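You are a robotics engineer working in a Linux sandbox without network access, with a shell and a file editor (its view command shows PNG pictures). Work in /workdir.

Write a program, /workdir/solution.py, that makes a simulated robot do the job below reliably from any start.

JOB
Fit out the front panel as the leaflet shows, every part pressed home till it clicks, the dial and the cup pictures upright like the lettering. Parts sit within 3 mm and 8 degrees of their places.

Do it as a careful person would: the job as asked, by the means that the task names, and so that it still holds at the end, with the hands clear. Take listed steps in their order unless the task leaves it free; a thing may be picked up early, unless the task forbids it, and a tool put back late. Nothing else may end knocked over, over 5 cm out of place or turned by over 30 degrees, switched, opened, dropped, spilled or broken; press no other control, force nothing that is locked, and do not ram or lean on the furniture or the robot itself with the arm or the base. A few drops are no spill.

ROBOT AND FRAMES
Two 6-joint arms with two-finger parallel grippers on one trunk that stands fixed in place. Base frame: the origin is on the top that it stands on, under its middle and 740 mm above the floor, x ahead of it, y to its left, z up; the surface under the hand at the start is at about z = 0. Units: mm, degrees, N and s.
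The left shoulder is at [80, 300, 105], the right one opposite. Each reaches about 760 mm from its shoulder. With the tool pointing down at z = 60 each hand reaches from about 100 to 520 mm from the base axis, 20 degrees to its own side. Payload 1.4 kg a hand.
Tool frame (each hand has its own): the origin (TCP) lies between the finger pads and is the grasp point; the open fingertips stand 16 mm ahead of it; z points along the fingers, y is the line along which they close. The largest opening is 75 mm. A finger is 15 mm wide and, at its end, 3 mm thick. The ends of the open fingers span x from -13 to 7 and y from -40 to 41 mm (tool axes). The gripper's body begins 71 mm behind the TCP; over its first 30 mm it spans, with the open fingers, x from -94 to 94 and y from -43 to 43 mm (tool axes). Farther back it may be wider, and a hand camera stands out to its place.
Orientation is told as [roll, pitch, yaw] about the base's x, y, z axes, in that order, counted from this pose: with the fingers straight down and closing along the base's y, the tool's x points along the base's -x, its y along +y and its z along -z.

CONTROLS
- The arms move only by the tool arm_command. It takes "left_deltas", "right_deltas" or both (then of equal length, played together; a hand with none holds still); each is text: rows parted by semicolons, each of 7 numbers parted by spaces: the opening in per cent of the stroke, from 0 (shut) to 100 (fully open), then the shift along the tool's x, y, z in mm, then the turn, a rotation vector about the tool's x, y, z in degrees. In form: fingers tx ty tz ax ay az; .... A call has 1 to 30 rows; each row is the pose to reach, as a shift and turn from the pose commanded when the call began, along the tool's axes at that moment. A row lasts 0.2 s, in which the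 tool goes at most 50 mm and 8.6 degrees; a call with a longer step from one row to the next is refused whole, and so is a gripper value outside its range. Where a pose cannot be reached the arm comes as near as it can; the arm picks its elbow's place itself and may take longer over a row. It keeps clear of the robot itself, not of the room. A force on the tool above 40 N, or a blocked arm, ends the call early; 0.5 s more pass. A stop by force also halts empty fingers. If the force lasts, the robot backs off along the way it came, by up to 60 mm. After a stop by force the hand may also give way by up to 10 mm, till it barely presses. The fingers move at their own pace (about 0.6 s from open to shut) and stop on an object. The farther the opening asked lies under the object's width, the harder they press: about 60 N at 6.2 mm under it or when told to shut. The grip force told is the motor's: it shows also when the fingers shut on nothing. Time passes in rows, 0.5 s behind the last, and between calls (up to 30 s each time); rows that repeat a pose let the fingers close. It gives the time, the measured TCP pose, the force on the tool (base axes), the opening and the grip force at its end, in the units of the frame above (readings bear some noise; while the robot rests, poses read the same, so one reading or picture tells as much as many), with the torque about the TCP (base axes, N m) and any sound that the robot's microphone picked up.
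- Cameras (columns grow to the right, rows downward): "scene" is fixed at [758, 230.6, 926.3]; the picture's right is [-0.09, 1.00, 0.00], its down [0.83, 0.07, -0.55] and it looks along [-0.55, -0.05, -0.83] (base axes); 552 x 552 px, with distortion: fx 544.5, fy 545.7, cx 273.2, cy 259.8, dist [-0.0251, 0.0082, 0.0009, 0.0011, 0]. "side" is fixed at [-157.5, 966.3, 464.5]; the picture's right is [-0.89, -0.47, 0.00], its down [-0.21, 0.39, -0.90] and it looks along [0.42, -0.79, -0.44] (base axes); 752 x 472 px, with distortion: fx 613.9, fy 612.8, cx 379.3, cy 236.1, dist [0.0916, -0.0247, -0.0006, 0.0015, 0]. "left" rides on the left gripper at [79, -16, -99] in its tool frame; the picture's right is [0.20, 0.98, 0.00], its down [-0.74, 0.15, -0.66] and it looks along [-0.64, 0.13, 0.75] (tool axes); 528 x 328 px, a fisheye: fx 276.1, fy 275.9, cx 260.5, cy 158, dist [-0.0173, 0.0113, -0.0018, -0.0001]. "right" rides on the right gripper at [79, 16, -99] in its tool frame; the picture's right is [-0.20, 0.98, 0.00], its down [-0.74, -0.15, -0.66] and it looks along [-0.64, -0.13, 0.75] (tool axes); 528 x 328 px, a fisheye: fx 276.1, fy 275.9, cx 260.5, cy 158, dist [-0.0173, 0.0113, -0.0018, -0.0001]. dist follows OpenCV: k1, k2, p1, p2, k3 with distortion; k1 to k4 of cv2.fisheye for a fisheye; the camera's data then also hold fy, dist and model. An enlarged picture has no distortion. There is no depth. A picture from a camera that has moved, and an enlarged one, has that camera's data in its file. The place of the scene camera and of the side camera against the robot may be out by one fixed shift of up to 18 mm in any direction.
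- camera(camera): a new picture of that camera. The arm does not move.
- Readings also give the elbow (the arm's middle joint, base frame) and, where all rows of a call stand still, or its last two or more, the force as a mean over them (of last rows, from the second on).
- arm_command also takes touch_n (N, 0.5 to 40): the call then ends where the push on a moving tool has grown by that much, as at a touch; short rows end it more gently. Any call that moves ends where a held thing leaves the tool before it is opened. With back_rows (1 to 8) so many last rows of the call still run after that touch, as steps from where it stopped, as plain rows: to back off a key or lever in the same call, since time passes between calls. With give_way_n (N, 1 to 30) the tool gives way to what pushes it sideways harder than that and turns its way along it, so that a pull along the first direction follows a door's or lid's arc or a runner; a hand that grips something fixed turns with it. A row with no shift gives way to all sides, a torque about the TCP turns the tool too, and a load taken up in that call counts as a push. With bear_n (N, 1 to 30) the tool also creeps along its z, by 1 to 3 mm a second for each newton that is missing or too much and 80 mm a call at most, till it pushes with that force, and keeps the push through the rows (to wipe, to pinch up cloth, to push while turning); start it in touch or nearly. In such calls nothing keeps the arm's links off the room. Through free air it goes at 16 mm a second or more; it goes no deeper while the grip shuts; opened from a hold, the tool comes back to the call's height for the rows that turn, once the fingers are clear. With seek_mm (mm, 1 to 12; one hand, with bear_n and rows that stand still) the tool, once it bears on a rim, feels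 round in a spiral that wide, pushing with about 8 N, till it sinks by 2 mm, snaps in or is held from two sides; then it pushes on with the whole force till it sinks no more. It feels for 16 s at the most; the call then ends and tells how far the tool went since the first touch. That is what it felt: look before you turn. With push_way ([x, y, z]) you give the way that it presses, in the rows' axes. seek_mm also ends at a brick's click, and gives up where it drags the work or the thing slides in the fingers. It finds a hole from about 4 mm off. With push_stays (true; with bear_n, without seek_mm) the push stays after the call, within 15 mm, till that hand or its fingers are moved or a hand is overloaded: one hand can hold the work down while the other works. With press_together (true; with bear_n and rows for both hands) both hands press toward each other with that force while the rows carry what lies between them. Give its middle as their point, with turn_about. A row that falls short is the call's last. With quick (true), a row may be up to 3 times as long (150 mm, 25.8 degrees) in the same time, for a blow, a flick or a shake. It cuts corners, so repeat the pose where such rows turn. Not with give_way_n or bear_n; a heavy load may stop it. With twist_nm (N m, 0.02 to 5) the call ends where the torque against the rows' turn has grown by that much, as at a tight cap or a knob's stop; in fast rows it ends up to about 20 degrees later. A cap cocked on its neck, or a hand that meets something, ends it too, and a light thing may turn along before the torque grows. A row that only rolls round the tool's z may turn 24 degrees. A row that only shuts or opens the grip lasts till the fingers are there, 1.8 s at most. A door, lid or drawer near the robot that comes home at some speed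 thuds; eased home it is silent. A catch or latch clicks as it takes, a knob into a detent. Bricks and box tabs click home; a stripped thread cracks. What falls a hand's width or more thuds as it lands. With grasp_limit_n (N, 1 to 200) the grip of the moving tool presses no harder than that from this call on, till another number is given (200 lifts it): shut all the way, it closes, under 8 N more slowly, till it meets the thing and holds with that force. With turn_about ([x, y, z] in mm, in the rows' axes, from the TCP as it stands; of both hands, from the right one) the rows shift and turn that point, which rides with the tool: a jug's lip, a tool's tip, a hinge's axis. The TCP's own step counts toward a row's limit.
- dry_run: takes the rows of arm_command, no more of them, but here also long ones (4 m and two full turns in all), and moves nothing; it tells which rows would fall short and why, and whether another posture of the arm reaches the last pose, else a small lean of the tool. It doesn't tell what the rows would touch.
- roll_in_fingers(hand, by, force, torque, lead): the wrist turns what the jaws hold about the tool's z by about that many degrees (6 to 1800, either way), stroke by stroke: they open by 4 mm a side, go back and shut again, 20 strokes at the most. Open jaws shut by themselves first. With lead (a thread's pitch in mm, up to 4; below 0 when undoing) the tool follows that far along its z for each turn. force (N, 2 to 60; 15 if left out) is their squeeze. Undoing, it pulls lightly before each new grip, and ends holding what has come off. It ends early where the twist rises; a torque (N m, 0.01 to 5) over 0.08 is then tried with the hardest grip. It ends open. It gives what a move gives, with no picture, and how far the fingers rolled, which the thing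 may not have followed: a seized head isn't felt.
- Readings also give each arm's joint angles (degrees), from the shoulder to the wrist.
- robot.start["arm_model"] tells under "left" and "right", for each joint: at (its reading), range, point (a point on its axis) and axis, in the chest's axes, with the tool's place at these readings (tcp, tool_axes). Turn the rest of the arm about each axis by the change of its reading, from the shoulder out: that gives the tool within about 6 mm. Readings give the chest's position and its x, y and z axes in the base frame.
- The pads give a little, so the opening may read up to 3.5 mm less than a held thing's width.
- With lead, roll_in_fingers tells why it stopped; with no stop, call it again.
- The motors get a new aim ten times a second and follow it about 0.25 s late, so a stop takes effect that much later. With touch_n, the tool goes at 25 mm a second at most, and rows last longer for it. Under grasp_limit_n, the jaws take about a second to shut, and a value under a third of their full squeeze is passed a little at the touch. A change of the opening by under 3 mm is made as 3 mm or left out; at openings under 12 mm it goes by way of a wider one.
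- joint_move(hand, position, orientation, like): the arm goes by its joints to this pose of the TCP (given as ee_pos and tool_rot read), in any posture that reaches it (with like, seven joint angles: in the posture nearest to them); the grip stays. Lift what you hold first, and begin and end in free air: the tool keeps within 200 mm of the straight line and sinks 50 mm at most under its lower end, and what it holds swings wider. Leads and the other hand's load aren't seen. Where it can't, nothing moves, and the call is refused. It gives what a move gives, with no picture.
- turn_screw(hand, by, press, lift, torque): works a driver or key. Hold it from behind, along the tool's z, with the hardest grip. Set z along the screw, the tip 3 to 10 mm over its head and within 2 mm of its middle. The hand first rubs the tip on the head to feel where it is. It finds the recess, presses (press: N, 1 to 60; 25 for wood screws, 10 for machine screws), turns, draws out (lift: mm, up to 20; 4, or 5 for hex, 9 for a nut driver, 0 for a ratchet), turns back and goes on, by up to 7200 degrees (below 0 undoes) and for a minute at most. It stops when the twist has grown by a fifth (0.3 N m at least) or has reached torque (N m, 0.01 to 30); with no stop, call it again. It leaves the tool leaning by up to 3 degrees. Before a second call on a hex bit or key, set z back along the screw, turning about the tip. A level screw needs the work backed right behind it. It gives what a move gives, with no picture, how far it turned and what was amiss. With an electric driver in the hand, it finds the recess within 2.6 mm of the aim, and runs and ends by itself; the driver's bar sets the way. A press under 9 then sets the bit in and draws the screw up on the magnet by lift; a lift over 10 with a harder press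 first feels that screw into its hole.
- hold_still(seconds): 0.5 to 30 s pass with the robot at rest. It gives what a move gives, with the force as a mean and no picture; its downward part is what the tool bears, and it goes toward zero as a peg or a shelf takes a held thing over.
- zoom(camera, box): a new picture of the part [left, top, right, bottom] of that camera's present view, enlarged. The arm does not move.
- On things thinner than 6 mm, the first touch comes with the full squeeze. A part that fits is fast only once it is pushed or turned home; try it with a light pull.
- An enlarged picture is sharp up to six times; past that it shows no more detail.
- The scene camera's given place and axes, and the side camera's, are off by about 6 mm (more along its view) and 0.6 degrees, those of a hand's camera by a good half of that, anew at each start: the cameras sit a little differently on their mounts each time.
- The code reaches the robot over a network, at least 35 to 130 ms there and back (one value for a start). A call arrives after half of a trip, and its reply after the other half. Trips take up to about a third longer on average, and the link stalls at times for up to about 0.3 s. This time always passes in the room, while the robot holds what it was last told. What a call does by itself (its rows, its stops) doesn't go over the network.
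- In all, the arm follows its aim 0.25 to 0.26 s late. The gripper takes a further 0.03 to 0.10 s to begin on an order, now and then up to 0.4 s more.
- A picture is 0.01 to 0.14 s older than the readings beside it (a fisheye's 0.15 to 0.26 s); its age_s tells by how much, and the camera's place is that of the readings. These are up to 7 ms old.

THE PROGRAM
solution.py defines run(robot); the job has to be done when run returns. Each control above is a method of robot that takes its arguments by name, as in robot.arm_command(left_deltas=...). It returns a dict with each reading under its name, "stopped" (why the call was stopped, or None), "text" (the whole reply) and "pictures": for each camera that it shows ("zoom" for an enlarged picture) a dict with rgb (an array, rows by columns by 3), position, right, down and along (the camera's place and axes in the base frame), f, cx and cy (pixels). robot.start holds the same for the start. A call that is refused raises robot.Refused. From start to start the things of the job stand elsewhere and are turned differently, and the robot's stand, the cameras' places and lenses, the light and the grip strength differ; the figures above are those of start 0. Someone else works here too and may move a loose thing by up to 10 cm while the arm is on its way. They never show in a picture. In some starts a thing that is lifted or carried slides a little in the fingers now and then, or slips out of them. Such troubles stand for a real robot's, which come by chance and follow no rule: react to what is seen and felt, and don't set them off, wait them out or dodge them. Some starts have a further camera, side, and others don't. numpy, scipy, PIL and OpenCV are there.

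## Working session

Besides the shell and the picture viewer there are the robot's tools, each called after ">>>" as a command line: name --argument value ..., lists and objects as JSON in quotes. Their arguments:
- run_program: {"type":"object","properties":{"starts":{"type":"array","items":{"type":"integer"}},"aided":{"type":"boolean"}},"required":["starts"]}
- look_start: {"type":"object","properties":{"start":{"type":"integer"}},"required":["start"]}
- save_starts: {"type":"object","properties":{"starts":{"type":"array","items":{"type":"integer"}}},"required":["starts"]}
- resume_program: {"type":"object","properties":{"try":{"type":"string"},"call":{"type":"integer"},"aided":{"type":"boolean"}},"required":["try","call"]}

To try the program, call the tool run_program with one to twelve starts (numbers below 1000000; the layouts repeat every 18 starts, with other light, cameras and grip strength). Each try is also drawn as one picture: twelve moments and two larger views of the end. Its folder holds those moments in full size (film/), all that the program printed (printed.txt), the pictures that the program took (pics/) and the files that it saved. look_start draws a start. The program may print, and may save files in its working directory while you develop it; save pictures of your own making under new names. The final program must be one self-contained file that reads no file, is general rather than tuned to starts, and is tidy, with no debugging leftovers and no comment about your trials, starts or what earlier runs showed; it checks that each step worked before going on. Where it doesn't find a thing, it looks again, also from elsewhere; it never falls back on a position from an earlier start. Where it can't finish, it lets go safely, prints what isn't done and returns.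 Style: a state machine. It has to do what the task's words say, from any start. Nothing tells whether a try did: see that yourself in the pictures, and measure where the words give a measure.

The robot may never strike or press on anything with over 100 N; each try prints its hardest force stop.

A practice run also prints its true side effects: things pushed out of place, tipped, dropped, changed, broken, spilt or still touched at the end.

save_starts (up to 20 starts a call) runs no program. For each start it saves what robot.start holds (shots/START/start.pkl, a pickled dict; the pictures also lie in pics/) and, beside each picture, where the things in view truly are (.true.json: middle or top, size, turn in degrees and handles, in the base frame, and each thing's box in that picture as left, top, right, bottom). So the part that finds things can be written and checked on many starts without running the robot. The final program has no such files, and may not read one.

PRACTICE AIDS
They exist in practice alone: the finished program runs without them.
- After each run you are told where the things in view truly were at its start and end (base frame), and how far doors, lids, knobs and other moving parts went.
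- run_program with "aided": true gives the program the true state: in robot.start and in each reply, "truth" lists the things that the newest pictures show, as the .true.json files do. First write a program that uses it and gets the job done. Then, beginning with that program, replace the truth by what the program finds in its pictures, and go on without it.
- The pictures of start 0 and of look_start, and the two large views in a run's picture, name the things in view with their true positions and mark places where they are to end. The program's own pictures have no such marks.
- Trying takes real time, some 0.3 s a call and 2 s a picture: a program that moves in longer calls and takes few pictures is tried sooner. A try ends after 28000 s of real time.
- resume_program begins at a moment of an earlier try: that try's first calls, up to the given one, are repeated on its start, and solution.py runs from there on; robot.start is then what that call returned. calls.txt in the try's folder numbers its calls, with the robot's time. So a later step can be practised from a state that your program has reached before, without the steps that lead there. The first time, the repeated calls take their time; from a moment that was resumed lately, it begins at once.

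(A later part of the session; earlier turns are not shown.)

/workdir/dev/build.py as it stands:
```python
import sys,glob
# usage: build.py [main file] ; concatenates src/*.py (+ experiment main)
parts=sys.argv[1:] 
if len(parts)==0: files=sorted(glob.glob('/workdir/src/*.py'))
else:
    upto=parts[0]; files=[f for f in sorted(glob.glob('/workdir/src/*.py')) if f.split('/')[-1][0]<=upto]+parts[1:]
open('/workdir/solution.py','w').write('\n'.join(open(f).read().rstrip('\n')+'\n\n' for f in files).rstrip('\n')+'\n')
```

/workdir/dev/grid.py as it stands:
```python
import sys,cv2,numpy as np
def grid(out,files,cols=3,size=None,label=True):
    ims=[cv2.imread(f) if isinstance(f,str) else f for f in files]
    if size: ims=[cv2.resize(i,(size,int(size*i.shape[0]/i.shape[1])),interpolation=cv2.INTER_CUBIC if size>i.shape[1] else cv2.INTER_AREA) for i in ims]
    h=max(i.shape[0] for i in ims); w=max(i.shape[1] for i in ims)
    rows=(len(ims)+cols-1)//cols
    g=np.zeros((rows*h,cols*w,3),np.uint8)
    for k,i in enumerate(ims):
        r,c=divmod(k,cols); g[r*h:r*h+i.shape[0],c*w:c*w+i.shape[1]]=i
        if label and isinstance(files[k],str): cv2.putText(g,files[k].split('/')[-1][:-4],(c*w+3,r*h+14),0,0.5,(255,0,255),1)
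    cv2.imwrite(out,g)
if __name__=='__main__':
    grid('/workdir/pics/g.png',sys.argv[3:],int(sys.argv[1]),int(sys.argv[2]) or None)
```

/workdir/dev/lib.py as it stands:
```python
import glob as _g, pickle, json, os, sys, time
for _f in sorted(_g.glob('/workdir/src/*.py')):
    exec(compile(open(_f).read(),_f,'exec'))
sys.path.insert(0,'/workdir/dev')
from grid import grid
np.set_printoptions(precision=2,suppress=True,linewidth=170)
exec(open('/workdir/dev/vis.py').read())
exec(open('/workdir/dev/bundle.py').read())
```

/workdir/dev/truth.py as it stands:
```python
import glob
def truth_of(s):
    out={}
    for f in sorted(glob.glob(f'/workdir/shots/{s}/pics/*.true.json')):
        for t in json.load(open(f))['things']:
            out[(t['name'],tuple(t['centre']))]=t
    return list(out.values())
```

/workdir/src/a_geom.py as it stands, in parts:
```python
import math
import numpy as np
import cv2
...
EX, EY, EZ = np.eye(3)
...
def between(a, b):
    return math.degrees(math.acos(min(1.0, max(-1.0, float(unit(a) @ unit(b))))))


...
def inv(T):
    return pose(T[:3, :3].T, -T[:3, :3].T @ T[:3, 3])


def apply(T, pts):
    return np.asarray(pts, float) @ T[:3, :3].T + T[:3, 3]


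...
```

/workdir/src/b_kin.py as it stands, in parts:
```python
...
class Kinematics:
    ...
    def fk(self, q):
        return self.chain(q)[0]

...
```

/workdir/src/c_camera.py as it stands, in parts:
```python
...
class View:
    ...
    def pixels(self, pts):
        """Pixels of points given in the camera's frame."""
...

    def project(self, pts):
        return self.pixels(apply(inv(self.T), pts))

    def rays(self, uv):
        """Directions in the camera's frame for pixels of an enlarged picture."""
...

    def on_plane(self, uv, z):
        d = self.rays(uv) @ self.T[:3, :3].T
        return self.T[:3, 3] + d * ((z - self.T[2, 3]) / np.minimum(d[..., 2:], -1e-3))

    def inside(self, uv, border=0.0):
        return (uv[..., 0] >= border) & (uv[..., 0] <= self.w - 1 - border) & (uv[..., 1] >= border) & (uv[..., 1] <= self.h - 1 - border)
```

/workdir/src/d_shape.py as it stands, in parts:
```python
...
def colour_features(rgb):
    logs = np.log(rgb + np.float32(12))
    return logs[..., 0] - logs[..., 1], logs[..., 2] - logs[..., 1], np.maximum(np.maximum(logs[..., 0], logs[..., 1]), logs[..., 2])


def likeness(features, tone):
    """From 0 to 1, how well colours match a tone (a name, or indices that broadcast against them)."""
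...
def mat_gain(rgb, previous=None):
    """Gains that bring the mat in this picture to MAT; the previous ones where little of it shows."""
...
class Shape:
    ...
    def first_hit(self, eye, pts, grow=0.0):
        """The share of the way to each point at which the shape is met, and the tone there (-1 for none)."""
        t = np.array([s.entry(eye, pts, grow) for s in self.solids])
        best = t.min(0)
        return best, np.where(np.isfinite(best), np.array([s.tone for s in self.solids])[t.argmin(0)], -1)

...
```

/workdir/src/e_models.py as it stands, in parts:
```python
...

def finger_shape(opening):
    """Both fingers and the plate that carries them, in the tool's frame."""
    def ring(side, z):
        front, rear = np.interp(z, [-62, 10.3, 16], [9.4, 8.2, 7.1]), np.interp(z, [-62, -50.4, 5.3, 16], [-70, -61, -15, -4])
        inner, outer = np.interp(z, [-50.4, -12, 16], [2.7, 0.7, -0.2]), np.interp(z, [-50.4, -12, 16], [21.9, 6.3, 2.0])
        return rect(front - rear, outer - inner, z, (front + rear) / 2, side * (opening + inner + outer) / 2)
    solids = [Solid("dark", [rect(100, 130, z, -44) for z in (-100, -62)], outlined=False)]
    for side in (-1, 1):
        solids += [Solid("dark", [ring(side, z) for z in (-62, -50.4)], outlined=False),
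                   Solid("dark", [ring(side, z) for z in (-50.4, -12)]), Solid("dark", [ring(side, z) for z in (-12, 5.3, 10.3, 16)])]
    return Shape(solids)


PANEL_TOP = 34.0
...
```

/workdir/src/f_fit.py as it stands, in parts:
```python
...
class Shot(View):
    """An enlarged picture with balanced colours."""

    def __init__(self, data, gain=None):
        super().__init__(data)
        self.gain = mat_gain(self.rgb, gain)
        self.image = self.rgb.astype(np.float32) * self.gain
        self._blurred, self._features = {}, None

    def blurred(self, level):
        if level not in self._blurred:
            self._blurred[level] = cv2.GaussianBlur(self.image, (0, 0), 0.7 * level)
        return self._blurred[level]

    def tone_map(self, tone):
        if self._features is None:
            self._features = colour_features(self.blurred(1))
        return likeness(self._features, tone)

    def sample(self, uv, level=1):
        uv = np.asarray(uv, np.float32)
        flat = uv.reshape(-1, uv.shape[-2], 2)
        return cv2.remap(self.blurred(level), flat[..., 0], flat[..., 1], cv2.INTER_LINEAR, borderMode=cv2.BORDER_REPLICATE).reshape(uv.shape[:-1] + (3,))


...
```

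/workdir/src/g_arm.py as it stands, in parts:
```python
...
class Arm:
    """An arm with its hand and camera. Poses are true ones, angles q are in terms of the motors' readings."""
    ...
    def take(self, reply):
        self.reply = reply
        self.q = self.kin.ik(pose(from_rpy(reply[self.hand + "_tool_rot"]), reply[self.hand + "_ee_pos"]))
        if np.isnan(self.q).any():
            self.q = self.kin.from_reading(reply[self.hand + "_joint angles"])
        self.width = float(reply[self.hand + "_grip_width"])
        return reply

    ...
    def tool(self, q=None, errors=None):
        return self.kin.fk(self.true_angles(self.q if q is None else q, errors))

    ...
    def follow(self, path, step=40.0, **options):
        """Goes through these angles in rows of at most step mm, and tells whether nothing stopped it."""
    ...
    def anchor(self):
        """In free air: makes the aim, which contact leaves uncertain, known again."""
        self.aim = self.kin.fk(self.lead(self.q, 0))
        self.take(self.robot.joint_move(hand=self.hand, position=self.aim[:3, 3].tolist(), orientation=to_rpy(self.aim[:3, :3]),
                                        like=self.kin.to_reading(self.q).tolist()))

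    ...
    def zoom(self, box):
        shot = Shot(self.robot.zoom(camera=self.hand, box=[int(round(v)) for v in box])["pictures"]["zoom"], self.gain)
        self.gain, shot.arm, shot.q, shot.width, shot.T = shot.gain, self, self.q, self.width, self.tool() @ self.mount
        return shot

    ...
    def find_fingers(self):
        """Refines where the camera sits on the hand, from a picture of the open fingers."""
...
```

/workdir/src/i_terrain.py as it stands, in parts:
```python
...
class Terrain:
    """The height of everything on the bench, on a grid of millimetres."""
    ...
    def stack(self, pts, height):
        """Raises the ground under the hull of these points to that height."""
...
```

View /workdir/pics/g.png

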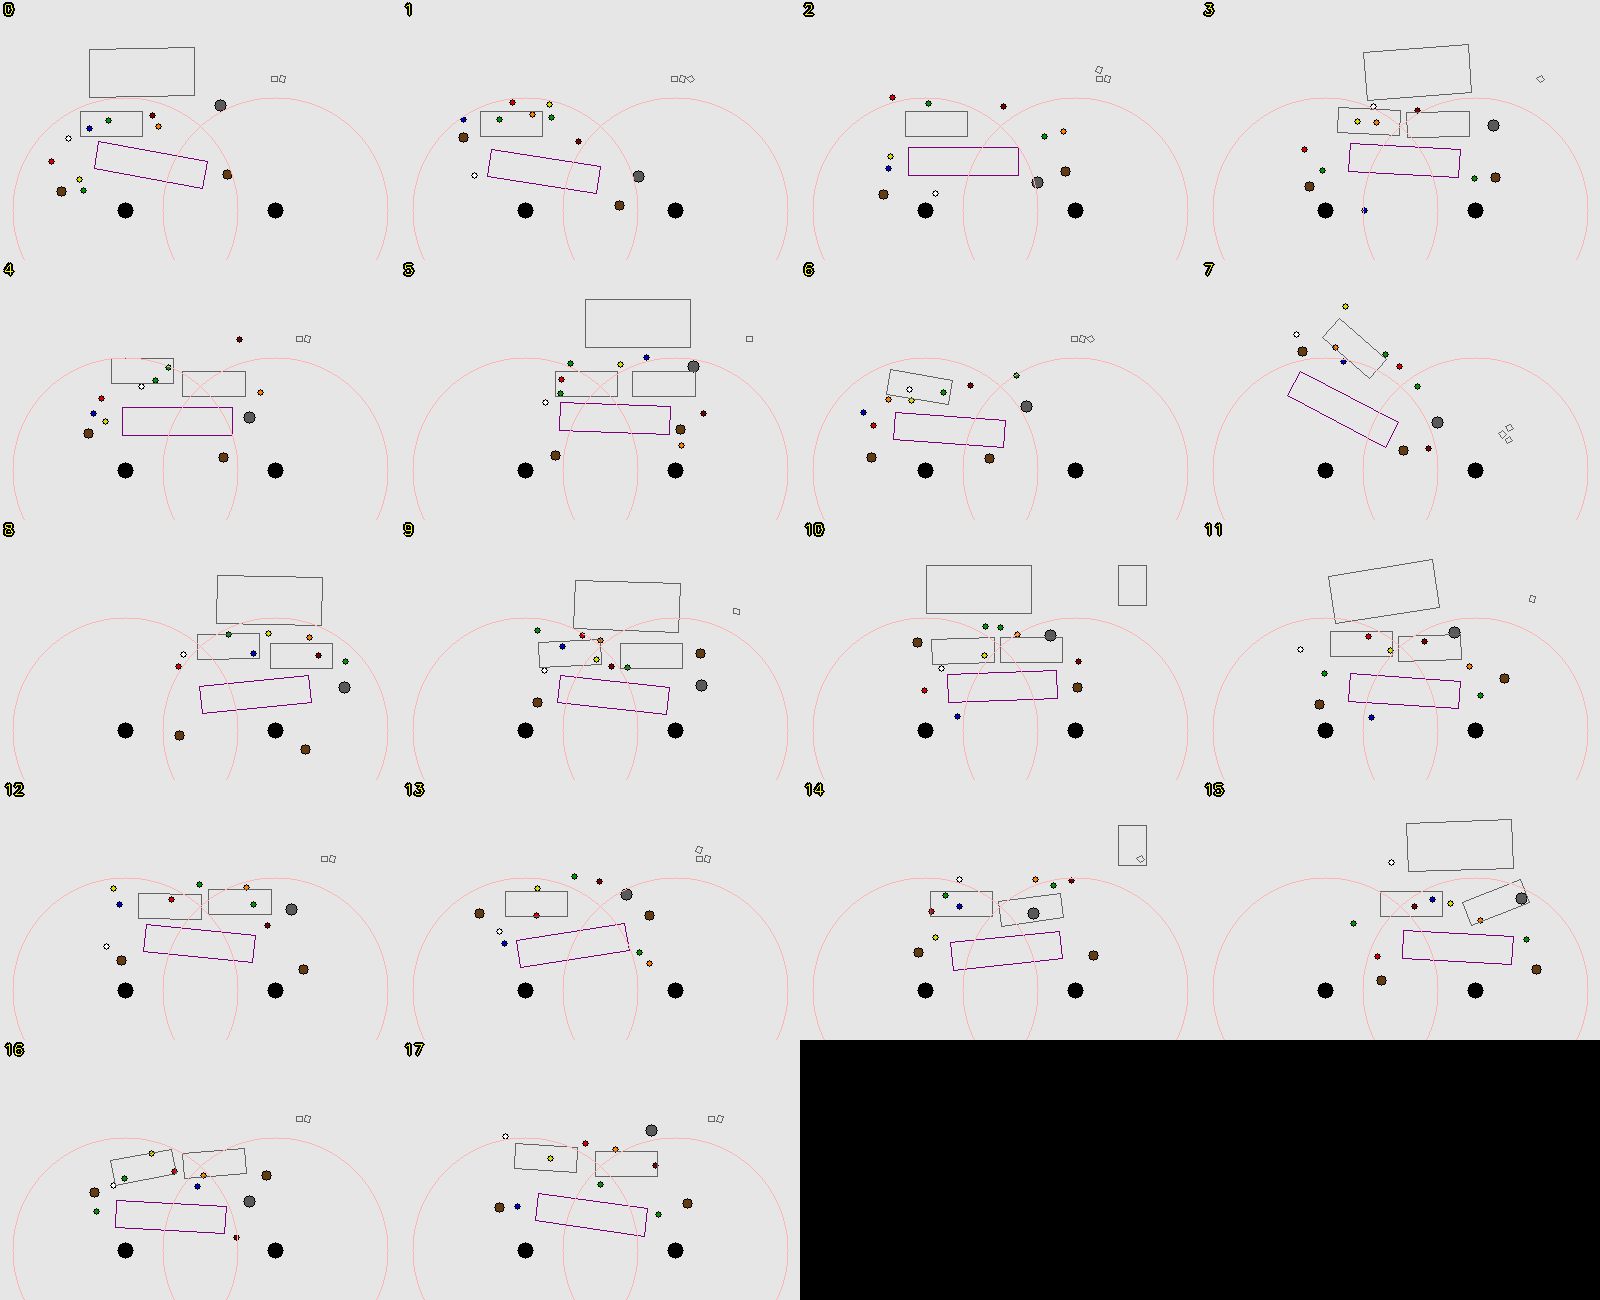

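View /workdir/pics/h.png

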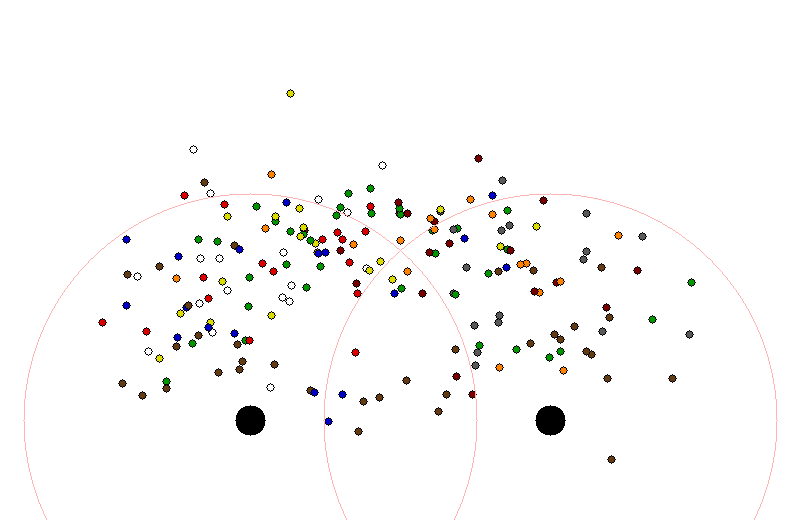

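```bash
cd /workdir && python3 dev/grid.py 6 300 $(for s in $(seq 0 17); do echo shots/$s/pics/000_scene.png; done) && cat > /tmp/m.py <<'EOF'
exec(open('/workdir/dev/lib.py').read())
class R: pass
r=R(); r.start=pickle.load(open('/workdir/shots/0/start.pkl','rb'))
a=Arm(r,'left'); print(a.kin.low,a.kin.high,a.kin.lengths,a.kin.tip,a.kin.reach_out,a.kin.base,a.q)
for q in ([0,-14,92,92,0,0],[0,-14,80,92,0,0],[0,-25,95,92,0,0],[0,0,70,90,0,0],[0,10,50,90,0,0],[0,10,70,90,0,0],[0,20,60,90,0,0],[0,-30,110,90,0,0],[0,-40,120,90,0,0],[0,-14,92,92,0,90],[0,10,60,90,0,90]):
    T=a.kin.fk(np.array(q,float)); C=T@a.mount; print(q,T[:3,3]-a.kin.base*[1,1,0],C[:3,3]-a.kin.base*[1,1,0],C[:3,2],round(between(C[:3,2],-EZ)))
EOF
python3 /tmp/m.py
```

```text
[-173.    -88.01  -11.73  -74.18  -88.   -118.  ] [148.   117.99 161.27 101.82  88.   118.  ] [264.0369244540721, 252.30655949460225, 73.967628507483] [ 43.96  -0.01 166.29] 20.000997475351674 [ 60.1 300.  105. ] [-0.52 24.78 62.44 92.87  0.6  -0.72]
[0, -14, 92, 92, 0, 0] [201.34  -0.01 169.41] [106.02 -16.31 253.94] [ 0.76  0.13 -0.63] 51
[0, -14, 80, 92, 0, 0] [235.86  -0.01 224.59] [125.04 -16.31 287.45] [ 0.88  0.13 -0.46] 63
[0, -25, 95, 92, 0, 0] [177.94  -0.01 188.51] [ 71.77 -16.31 258.95] [ 0.84  0.13 -0.52] 59
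[0, 0, 70, 90, 0, 0] [297.95  -0.01 214.53] [189.39 -16.31 281.22] [ 0.86  0.13 -0.49] 61
[0, 10, 50, 90, 0, 0] [366.41  -0.01 261.13] [247.92 -16.31 307.96] [ 0.93  0.13 -0.33] 71
[0, 10, 70, 90, 0, 0] [312.75  -0.01 164.6 ] [217.42 -16.31 249.13] [ 0.76  0.13 -0.63] 51
[0, 20, 60, 90, 0, 0] [357.2   -0.01 152.69] [261.88 -16.31 237.22] [ 0.76  0.13 -0.63] 51
[0, -30, 110, 90, 0, 0] [134.88  -0.01 133.23] [ 39.55 -16.31 217.77] [ 0.76  0.13 -0.63] 51
[0, -40, 120, 90, 0, 0] [ 97.18  -0.01 106.84] [  1.85 -16.31 191.37] [ 0.76  0.13 -0.63] 51
[0, -14, 92, 92, 0, 90] [244.63  43.96 177.04] [211.25 123.16 272.5 ] [ 0.26 -0.64 -0.72] 44
[0, 10, 60, 90, 0, 90] [385.11  43.96 225.55] [335.66 123.16 313.76] [ 0.38 -0.64 -0.66] 48
```

View /workdir/pics/g.png

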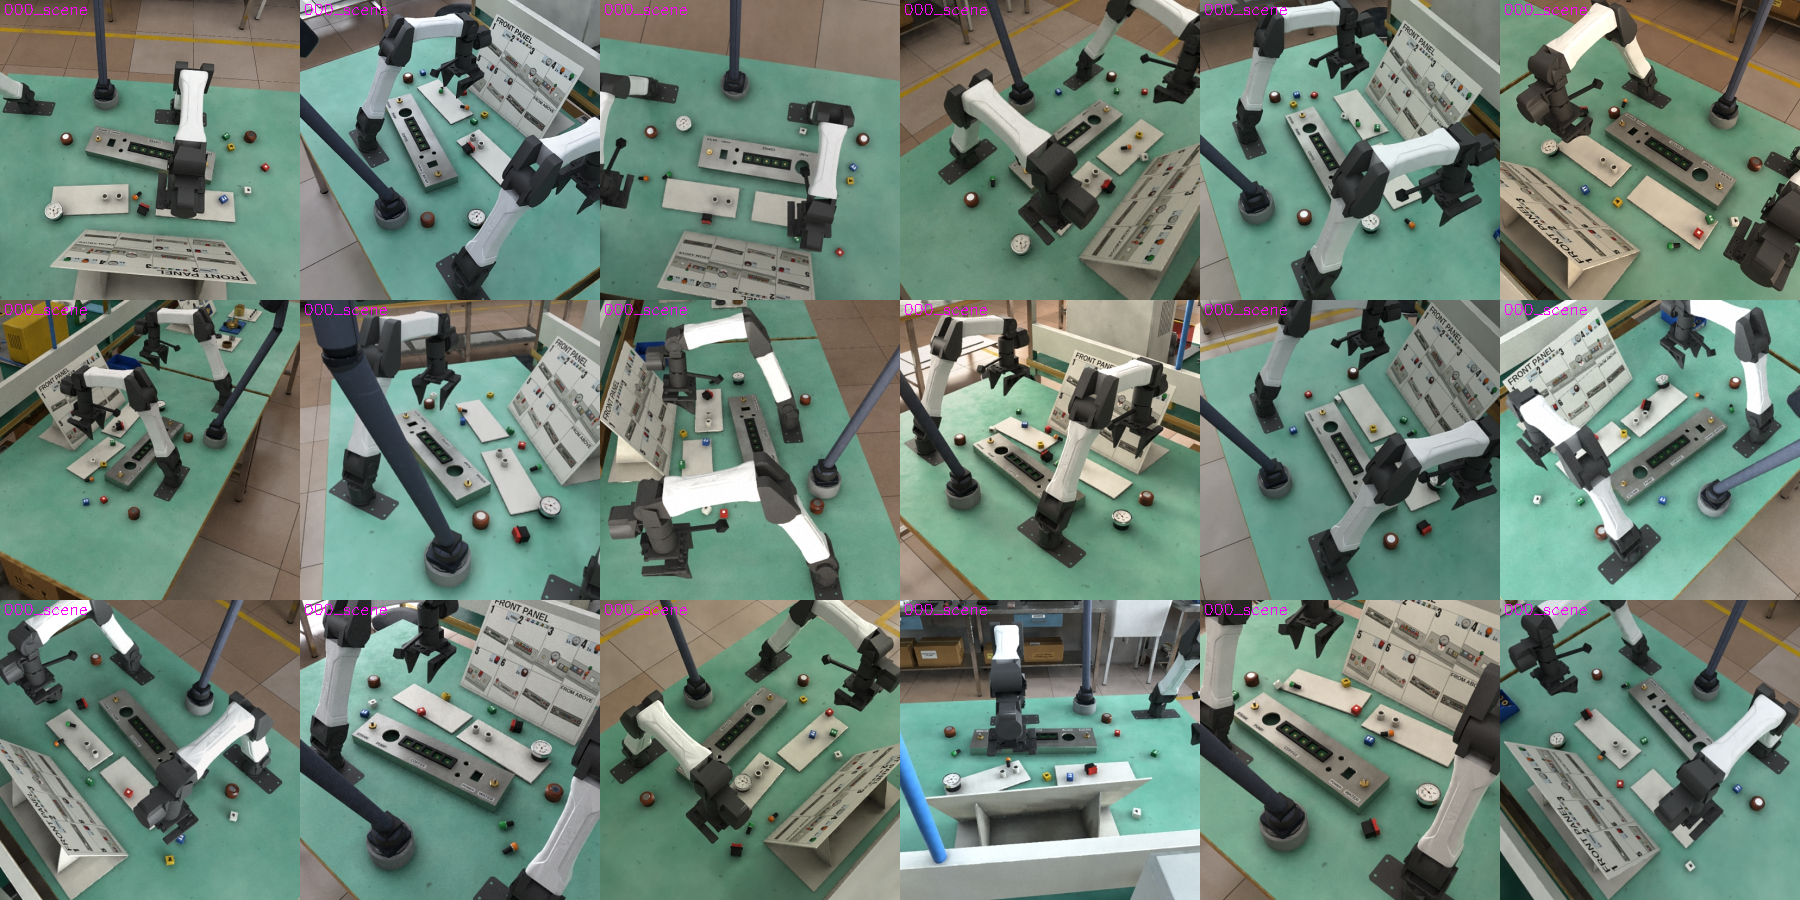

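```bash
cd /workdir && df -h . | tail -1; ls runs/009_start14 | head -8; ls runs/009_start14/pics | head -8; head -c 900 runs/009_start14/calls.txt; echo; cat runs/009_start14/pics/$(ls runs/009_start14/pics | grep zoom.json | head -1); python3 -c "
import cv2,glob
f=sorted(glob.glob('runs/009_start14/pics/*zoom.png'))
print([cv2.imread(x).shape for x in f[:4]])"; du -sh runs/009_start14
```

```text
/dev/vda        252G  2.1G   80G   3% /
calls.txt
film
film.png
pics
printed.txt
solution.py
v000.png
v001.png
000_left.json
000_left.png
000_right.json
000_right.png
000_scene.json
000_scene.png
000_side.json
000_side.png
1 0.8 s joint_move
2 4.0 s arm_command
3 4.0 s zoom
4 5.0 s joint_move
5 8.2 s arm_command
6 8.3 s zoom
7 12.8 s arm_command
8 17.2 s arm_command
9 17.2 s zoom
10 22.2 s arm_command
11 22.2 s zoom
12 25.3 s arm_command
13 25.4 s zoom
14 30.6 s arm_command
15 30.7 s zoom
16 34.4 s arm_command
17 37.3 s arm_command
18 41.3 s arm_command
19 45.3 s arm_command
20 45.4 s zoom
21 49.9 s arm_command
22 53.4 s arm_command
23 53.5 s zoom
24 58.2 s arm_command
25 58.2 s zoom
26 60.6 s arm_command
27 60.6 s zoom
28 64.3 s arm_command
29 67.5 s arm_command
30 70.3 s arm_command
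31 73.0 s arm_command
32 73.1 s zoom
33 75.2 s arm_command
34 77.3 s arm_command
35 79.3 s arm_command
36 81.3 s arm_command
37 82.7 s arm_command
38 84.5 s arm_command
39 84.5 s zoom
40 88.1 s arm_command
41 89.5 s arm_command
42 91.5 s arm_command
43 93.5 s arm_command
44 95.4 s arm_command
45 97.4 s arm_command
46 99.4 s a
{"position": [114.6, 406.2, 263.4], "right": [-0.9869, 0.1605, -0.018], "down": [0.0942, 0.6624, 0.7432], "along": [0.1311, 0.7318, -0.6688], "f": 438.8, "cx": 265.0, "cy": 172.0, "age_s": 0.183}[(528, 528, 3), (528, 528, 3), (528, 528, 3), (528, 528, 3)]
28M	runs/009_start14
```

```bash
cd /workdir && cat > dev/record.py <<'EOF'
import pickle as _pickle, time as _time, traceback as _tb
class Recorder:
    def __init__(s,robot):
        s.robot,s.start,s.Refused,s.log=robot,robot.start,robot.Refused,[]
    def __getattr__(s,name):
        def call(**kw):
            try: r=getattr(s.robot,name)(**kw)
            except s.Refused as e:
                s.log.append((name,kw,{'refused':str(e)})); raise
            s.log.append((name,kw,{**r,'pictures':{k:{**p,'rgb':None} for k,p in r.get('pictures',{}).items()}})); return r
        return call
_plain_run=run
def run(robot):
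    r=Recorder(robot); t0=_time.time(); c0=_time.process_time()
    try: _plain_run(r)
    except Exception: print(_tb.format_exc()[-900:])
    finally:
        _pickle.dump(dict(start=robot.start,log=r.log),open('log.pkl','wb'))
        print(f'calls {len(r.log)} real {_time.time()-t0:.0f} cpu {_time.process_time()-c0:.0f} began {_time.strftime("%M:%S",_time.gmtime(t0))}')
EOF
cat > dev/replay.py <<'EOF'
class Diverged(BaseException): pass
class Replay:
    class Refused(Exception): pass
    def __init__(s,d,strict=False):
        d=d if d.startswith('/') else _g.glob('/workdir/runs/'+d)[0]
        x=pickle.load(open(d+'/log.pkl','rb')); s.dir,s.start,s.log,s.n,s.strict,s.stop=d,x['start'],x['log'],0,strict,None
        s.files=sorted((f for f in _g.glob(d+'/pics/*_zoom.png')),key=lambda f:int(f.split('/')[-1].split('_')[0]))
        s.zoom_index=np.cumsum([n=='zoom' and 'refused' not in r for n,k,r in s.log])-1
    def reply(s,n):
        r=s.log[n][2]
        if s.log[n][0]=='zoom': r={**r,'pictures':{'zoom':{**r['pictures']['zoom'],'rgb':cv2.imread(s.files[s.zoom_index[n]])[:,:,::-1].copy()}}}
        return r
    def __getattr__(s,name):
        def call(**kw):
            if s.n>=len(s.log) or s.n==s.stop or s.log[s.n][0]!=name or (s.strict and s.log[s.n][1]!=kw): raise Diverged(f'call {s.n}: {name}')
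            s.n+=1
            if 'refused' in s.log[s.n-1][2]: raise s.Refused(s.log[s.n-1][2]['refused'])
            return s.reply(s.n-1)
        return call
EOF
cat >> dev/lib.py <<'EOF'
exec(open('/workdir/dev/replay.py').read())
exec(open('/workdir/dev/truth.py').read())
EOF
cat > dev/x7.py <<'EOF'
def run(robot):
    arms=[Arm(robot,h) for h in ('left','right')]
    for a in arms:
        a.anchor(); a.follow([np.array([0,-14,92,92,0,0.]),np.array([a.side*100,-14,92,92,0,0.])]); a.find_fingers()
    for a in arms:
        for post,azs in (([-12,88,99],(135,100,65,30,-5,-40,-72)),([0,70,92],(-62,-30,2,34,66,98))):
            for az in azs:
                a.follow([np.array([a.side*az,*post,0,0.])]); a.zoom((100,0,428,328))
        a.follow([np.array([a.side*100,-14,92,92,0,0.])])
EOF
python3 dev/build.py g dev/x7.py dev/record.py
```

```text
(no output)
```

>>> run_program --starts '[0,7]' --aided true

```text
start 0: the program ran to its end; ended at 69 s after 60 calls; force stops 0; side effects: none; picture: runs/011_start0/film.png
truly, at the start (base frame, mm): front panel middle [240.0, 197.0, 27.0], turned -100.0 degrees; white button cap middle [347.0, 525.0, 9.0], turned -179.0 degrees; yellow button cap middle [183.0, 482.0, 9.0], turned 22.0 degrees; green button cap middle [137.0, 468.0, 9.0], turned -48.0 degrees; blue button cap middle [387.0, 444.0, 17.0], turned -58.0 degrees; red button cap middle [255.0, 596.0, 9.0], turned -142.0 degrees; panel gauge middle [478.0, -80.0, 26.0], turned 160.0 degrees; green pilot lens middle [418.0, 366.0, 16.0], turned -168.0 degrees; orange pilot lens middle [395.0, 166.0, 9.0], turned -135.0 degrees; mains rocker middle [440.0, 191.0, 13.0], turned -20.0 degrees; walnut knob middle [134.0,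 555.0, 14.0], turned 31.0 degrees; walnut knob middle [201.0, -111.0, 14.0], turned 123.0 degrees; kitting board middle [405.0, 355.0, 4.0], turned -90.0 degrees; leaflet middle [611.0, 232.0, 133.0], turned -89.0 degrees; brass union nut middle [584.0, -297.0, 12.0], turned -91.0 degrees; brass union nut middle [584.0, -330.0, 12.0], turned -15.0 degrees
truly, at the end (base frame, mm): front panel middle [240.0, 197.0, 27.0], turned -100.0 degrees; white button cap middle [347.0, 525.0, 9.0], turned -179.0 degrees; yellow button cap middle [183.0, 482.0, 9.0], turned 22.0 degrees; green button cap middle [137.0, 468.0, 9.0], turned -48.0 degrees; blue button cap middle [387.0, 444.0, 17.0], turned -58.0 degrees; red button cap middle [255.0, 596.0, 9.0], turned -142.0 degrees; panel gauge middle [478.0, -80.0, 26.0], turned 160.0 degrees; green pilot lens middle [418.0, 366.0, 16.0], turned -168.0 degrees; orange pilot lens middle [395.0, 166.0, 9.0], turned -135.0 degrees; mains rocker middle [440.0, 191.0, 13.0], turned -20.0 degrees; walnut knob middle [134.0, 555.0, 14.0], turned 31.0 degrees; walnut knob middle [201.0, -111.0, 14.0], turned 123.0 degrees; kitting board middle [405.0, 355.0, 4.0], turned -90.0 degrees; cam ring middle [243.0, -853.0, 19.0], turned -55.0 degrees
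calls 60 real 77 cpu 1 began 33:40

start 7: the program ran to its end; ended at 68 s after 60 calls; force stops 0; side effects: none; picture: runs/011_start7/film.png
truly, at the start (base frame, mm): front panel middle [303.0, 228.0, 27.0], turned 62.0 degrees; white button cap middle [601.0, 414.0, 9.0], turned -15.0 degrees; yellow button cap middle [713.0, 219.0, 9.0], turned -12.0 degrees; green button cap middle [524.0, 60.0, 12.0], turned 126.0 degrees; blue button cap middle [496.0, 227.0, 11.0], turned 121.0 degrees; red button cap middle [473.0, 1.0, 9.0], turned -80.0 degrees; panel gauge middle [250.0, -148.0, 22.0], turned -119.0 degrees; green pilot lens middle [393.0, -71.0, 8.0], turned 79.0 degrees; orange pilot lens middle [552.0, 257.0, 16.0], turned -72.0 degrees; mains rocker middle [148.0, -113.0, 13.0], turned -49.0 degrees; walnut knob middle [535.0, 392.0, 14.0], turned -174.0 degrees; walnut knob middle [140.0, -13.0, 14.0], turned 0.0 degrees; brass union nut middle [203.0, -411.0, 12.0], turned -136.0 degrees; brass union nut middle [229.0, -438.0, 12.0], turned 117.0 degrees; kitting board middle [546.0, 182.0, 4.0], turned -131.0 degrees; brass union nut middle [180.0, -435.0, 12.0], turned -60.0 degrees
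truly, at the end (base frame, mm): front panel middle [303.0, 228.0, 27.0], turned 62.0 degrees; white button cap middle [601.0, 414.0, 9.0], turned -15.0 degrees; yellow button cap middle [713.0, 219.0, 9.0], turned -12.0 degrees; green button cap middle [524.0, 60.0, 12.0], turned 126.0 degrees; blue button cap middle [496.0, 227.0, 11.0], turned 121.0 degrees; red button cap middle [473.0, 1.0, 9.0], turned -80.0 degrees; panel gauge middle [250.0, -148.0, 22.0], turned -119.0 degrees; green pilot lens middle [393.0, -71.0, 8.0], turned 79.0 degrees; orange pilot lens middle [552.0, 257.0, 16.0], turned -72.0 degrees; mains rocker middle [148.0, -113.0, 13.0], turned -49.0 degrees; walnut knob middle [535.0, 392.0, 14.0], turned -174.0 degrees; walnut knob middle [140.0, -13.0, 14.0], turned 0.0 degrees; brass union nut middle [157.0, -458.0, 12.0], turned 86.0 degrees; brass union nut middle [180.0, -435.0, 12.0], turned -60.0 degrees; brass union nut middle [203.0, -411.0, 12.0], turned -136.0 degrees; parts bin middle [219.0, -474.0, 30.0], turned -135.0 degrees
calls 60 real 77 cpu 1 began 33:40
```

```bash
cd /workdir && python3 dev/grid.py 7 250 $(ls runs/011_start0/pics/*zoom.png | tail -26)
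```

```text
(no output)
```

View /workdir/pics/g.png

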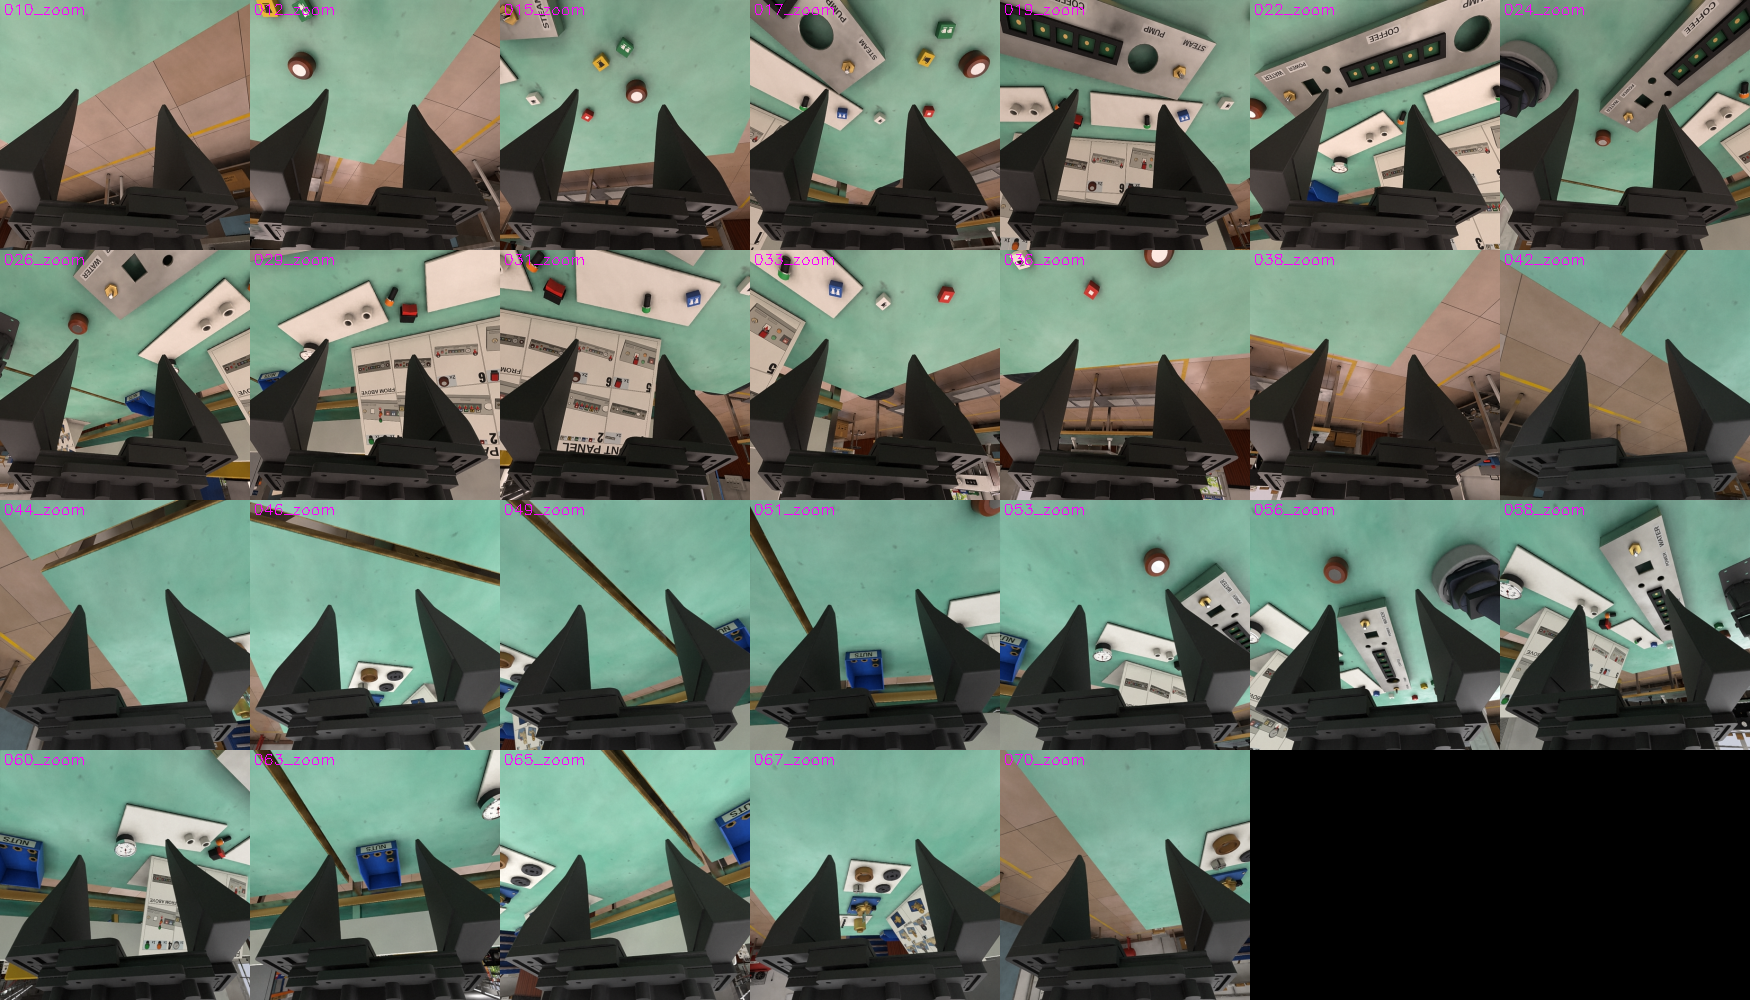

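```bash
cd /workdir && python3 - <<'EOF'
import re
p='src/f_fit.py'; s=open(p).read()
s=s.replace('''    def sample(self, uv, level=1):''','''    def covered(self, screens, cell=4):
        """The pixels behind these shapes, each given with its pose in the camera's frame and a margin."""
        u, v = np.meshgrid(*(np.arange(cell / 2 - 0.5, n, cell) for n in (self.w, self.h)))
        rays = self.rays(np.stack([u.ravel(), v.ravel()], 1)) * 2000
        hit = np.zeros(len(rays), bool)
        for shape, T, grow in screens:
            hit |= shape.first_hit(inv(T)[:3, 3], apply(inv(T), rays), grow)[0] < 1
        return cv2.resize(hit.reshape(u.shape).astype(np.float32), (self.w, self.h)) > 0.4

    def sample(self, uv, level=1):''')
s=s.replace('''    """An enlarged picture with balanced colours."""

    def __init__(self, data, gain=None):
        super().__init__(data)
        self.gain = mat_gain(self.rgb, gain)
''','''    """An enlarged picture of a hand's camera, with balanced colours. Its pose follows what is learnt about the arm."""

    def __init__(self, data, arm):
        super().__init__(data)
        self.arm, self.q, self.width, self.gain = arm, arm.q, arm.width, mat_gain(self.rgb, arm.gain)
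''')
s=s.replace('''    def blurred(self, level):''','''    @property
    def pose(self):
        return self.arm.tool(self.q) @ self.arm.mount

    def hand(self, grow=1.0):
        return finger_shape(round(self.width * 2) / 2), inv(self.arm.mount), grow

    def blurred(self, level):''')
open(p,'w').write(s)
p='src/g_arm.py'; s=open(p).read()
s=s.replace('''["pictures"]["zoom"], self.gain)
        self.gain, shot.arm, shot.q, shot.width, shot.T = shot.gain, self, self.q, self.width, self.tool() @ self.mount
''','''["pictures"]["zoom"], self)
        self.gain = shot.gain
''')
open(p,'w').write(s)
p='src/c_camera.py'; s=open(p).read()
s=s.replace('''    def project(self, pts):
        return self.pixels(apply(inv(self.T), pts))

''','')
s=s.replace('''    def on_plane(self, uv, z):
        d = self.rays(uv) @ self.T[:3, :3].T
        return self.T[:3, 3] + d * ((z - self.T[2, 3]) / np.minimum(d[..., 2:], -1e-3))

''','')
open(p,'w').write(s)
p='src/e_models.py'; s=open(p).read()
s=s.replace('def finger_shape(opening):','@functools.lru_cache(None)\ndef finger_shape(opening):')
open(p,'w').write(s)
p='src/a_geom.py'; s=open(p).read()
s=s.replace('import math\n','import functools\nimport math\n',1)
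open(p,'w').write(s)
EOF
cat > /tmp/s.py <<'EOF'
exec(open('/workdir/dev/lib.py').read())
def load(d):
    robot=Replay(d); arms=[Arm(robot,h) for h in ('left','right')]; shots=[]
    for n,(name,kw,r) in enumerate(robot.log):
        if name=='zoom':
            a=arms[kw['camera']=='right']; robot.n=n
            if kw['box'][0]==130: a.find_fingers()
            else: shots.append(a.zoom(kw['box']))
        elif 'refused' not in r:
            for a in arms: a.take(r)
    return robot,arms,shots
EOF
cat > /tmp/m.py <<'EOF'
exec(open('/tmp/s.py').read())
robot,arms,shots=load('011_start0'); ims=[]
for s in (shots[2],shots[4],shots[15]):
    t=time.time(); m=s.covered([s.hand(3)]); print(time.time()-t); im=s.rgb[:,:,::-1].copy(); im[m]=im[m]//2+np.uint8([100,0,100]); ims.append(im)
grid('/workdir/pics/g.png',ims,3,450)
EOF
python3 /tmp/m.py
```

```text
0.012907266616821289
0.009549856185913086
0.009917259216308594
```

View /workdir/pics/g.png

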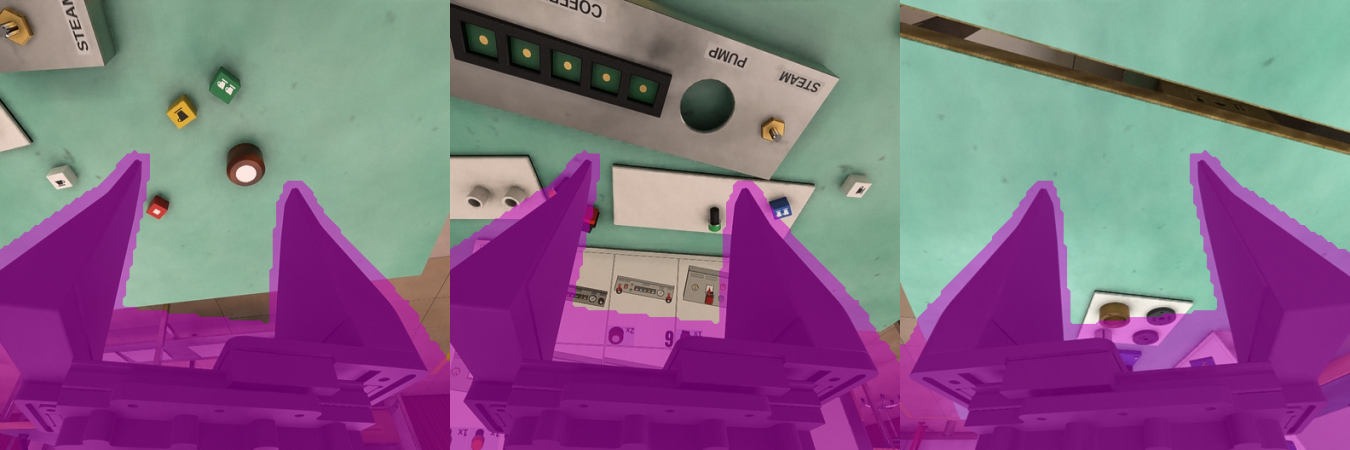

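```bash
cd /workdir && cat > src/k_survey.py <<'EOF'
# --------------------------------------------------------------------------- the bench from above
class Overhead:
    """How well each tone shows at height z, on cells of the bench, as a mean over pictures; steep views count most."""
    CELL = 2
    SIZE = (Terrain.SIZE[0] // CELL, Terrain.SIZE[1] // CELL)

    def __init__(self, shots, z, tones, hidden=()):
        self.weight, self.maps = np.zeros(self.SIZE, np.float32), {t: np.zeros(self.SIZE, np.float32) for t in tones}
        cells = np.array([[0, self.CELL, Terrain.CORNER[0]], [self.CELL, 0, Terrain.CORNER[1]], [0, 0, z], [0, 0, 1.0]])
        for shot in shots:
            back = inv(shot.pose)
            rays = shot.rays(np.dstack(np.meshgrid(np.arange(shot.w), np.arange(shot.h))))
            steep = np.maximum(0, -(rays @ back[:3, 2]) / np.linalg.norm(rays, axis=2))
            clear = ~shot.covered([shot.hand(2)] + [(shape, back @ T, 3) for shape, T in hidden]) & (steep > 0.3)
            weight = (cv2.erode(clear.astype(np.uint8), np.ones((5, 5)), borderValue=0) * steep ** 5 * (250 / shot.pose[2, 3]) ** 2).astype(np.float32)
            H = np.array([[shot.f[0], 0, shot.c[0]], [0, shot.f[1], shot.c[1]], [0, 0, 1]]) @ back[:3] @ cells
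            weight, rgb = (cv2.warpPerspective(x, H, self.SIZE[::-1], flags=cv2.INTER_LINEAR | cv2.WARP_INVERSE_MAP) for x in (weight, shot.blurred(1)))
            weight *= H[2, 0] * np.arange(self.SIZE[1]) + (H[2, 1] * np.arange(self.SIZE[0]) + H[2, 2])[:, None] > 0
            seen = weight > 0
            features = colour_features(rgb[seen])
            self.weight += weight
            for tone in tones:
                self.maps[tone][seen] += weight[seen] * likeness(features, tone)
        self.seen = self.weight > 0
        for tone in tones:
            self.maps[tone] /= np.maximum(self.weight, 1e-9)

    def __getitem__(self, tone):
        return self.maps[tone]

    @classmethod
    def place(cls, i, j):
        return Terrain.CORNER + np.array([i, j], float) * cls.CELL

    def signed(self, tone):
        """Up to 1 where the tone shows, down to -1 where something else does, 0 where nothing is seen."""
        return np.clip(self.maps[tone] * 3 - 1, -1, 1) * self.seen

    def best_places(self, patches, yaws):
        """For each yaw the best score, x and y of a pattern. Each patch is a map, the weight of its mean, and a rectangle."""
        span = np.arange(-70, 71) * 2.0 * self.CELL
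        maps = {id(m): cv2.resize(m.astype(np.float32), None, fx=0.5, fy=0.5, interpolation=cv2.INTER_AREA) for m, *_ in patches}
        found = []
        for yaw in yaws:
            c, s = math.cos(math.radians(yaw)), math.sin(math.radians(yaw))
            x, y = span[:, None] * c + span * s, span * c - span[:, None] * s
            kernels = dict.fromkeys(maps, 0.0)
            for m, weight, (x0, x1, y0, y1) in patches:
                inside = np.clip(np.minimum(np.minimum(x - x0, x1 - x), np.minimum(y - y0, y1 - y)) / (2 * self.CELL) + 0.5, 0, 1)
                kernels[id(m)] += weight * inside / inside.sum()
            score = sum(cv2.filter2D(maps[k], -1, kernels[k].astype(np.float32), borderType=cv2.BORDER_CONSTANT) for k in maps)
            i, j = np.unravel_index(score.argmax(), score.shape)
            found.append((float(score[i, j]), *self.place(2 * i + 0.5, 2 * j + 0.5), yaw))
        return sorted(found, reverse=True)


def guess_panel(shots):
    """Score, x, y and yaw of the likeliest place of the panel: a steel plate with a black bezel and a round hole."""
    top = Overhead(shots, PANEL_TOP + 3, ["mat", "black", "steel"])
    mat, black, steel = top.signed("mat"), top["black"], top.signed("steel")
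    return top.best_places([(black, 2.0, (-87, 77, -18, 18)), (black, -1.0, (-87, 77, 26, 50)), (black, -1.0, (-87, 77, -50, -26)),
                            (steel, 0.4, (-215, 215, 28, 52)), (steel, 0.4, (-215, 215, -52, -28)),
                            (steel, -0.3, (-143, -107, -18, 18)), (steel, 0.2, (107, 128, -12, 12)), (steel, 0.1, (-172, -153, -18, 18)),
                            (mat, 0.15, (-220, 220, 60, 80)), (mat, 0.15, (-220, 220, -80, -60)),
                            (mat, 0.1, (226, 246, -55, 55)), (mat, 0.1, (-246, -226, -55, 55))], range(0, 360, 4))[0]
EOF
cat > /tmp/m.py <<'EOF'
exec(open('/tmp/s.py').read())
ims=[]
for d in ('011_start0','011_start7'):
    robot,arms,shots=load(d)
    for a in arms:
        t=time.time(); own=[s for s in shots if s.arm is a]; print(np.array(guess_panel(own)),time.time()-t)
        o=Overhead(own,37,['mat','black','steel']); ims.append((np.dstack([o['black'],o['mat']*.6,o['steel']])*200+o.seen[...,None]*50).astype(np.uint8)[::-1,::-1].copy())
grid('/workdir/pics/g.png',ims,2,700)
EOF
python3 /tmp/m.py
```

```text
[  2.78 233.   193.   260.  ] 2.2832558155059814
[  2.25  77.   337.   268.  ] 2.343383550643921
[  2.89 297.   225.    60.  ] 2.1692326068878174
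[  2.72 313.   245.    60.  ] 2.2268903255462646
```

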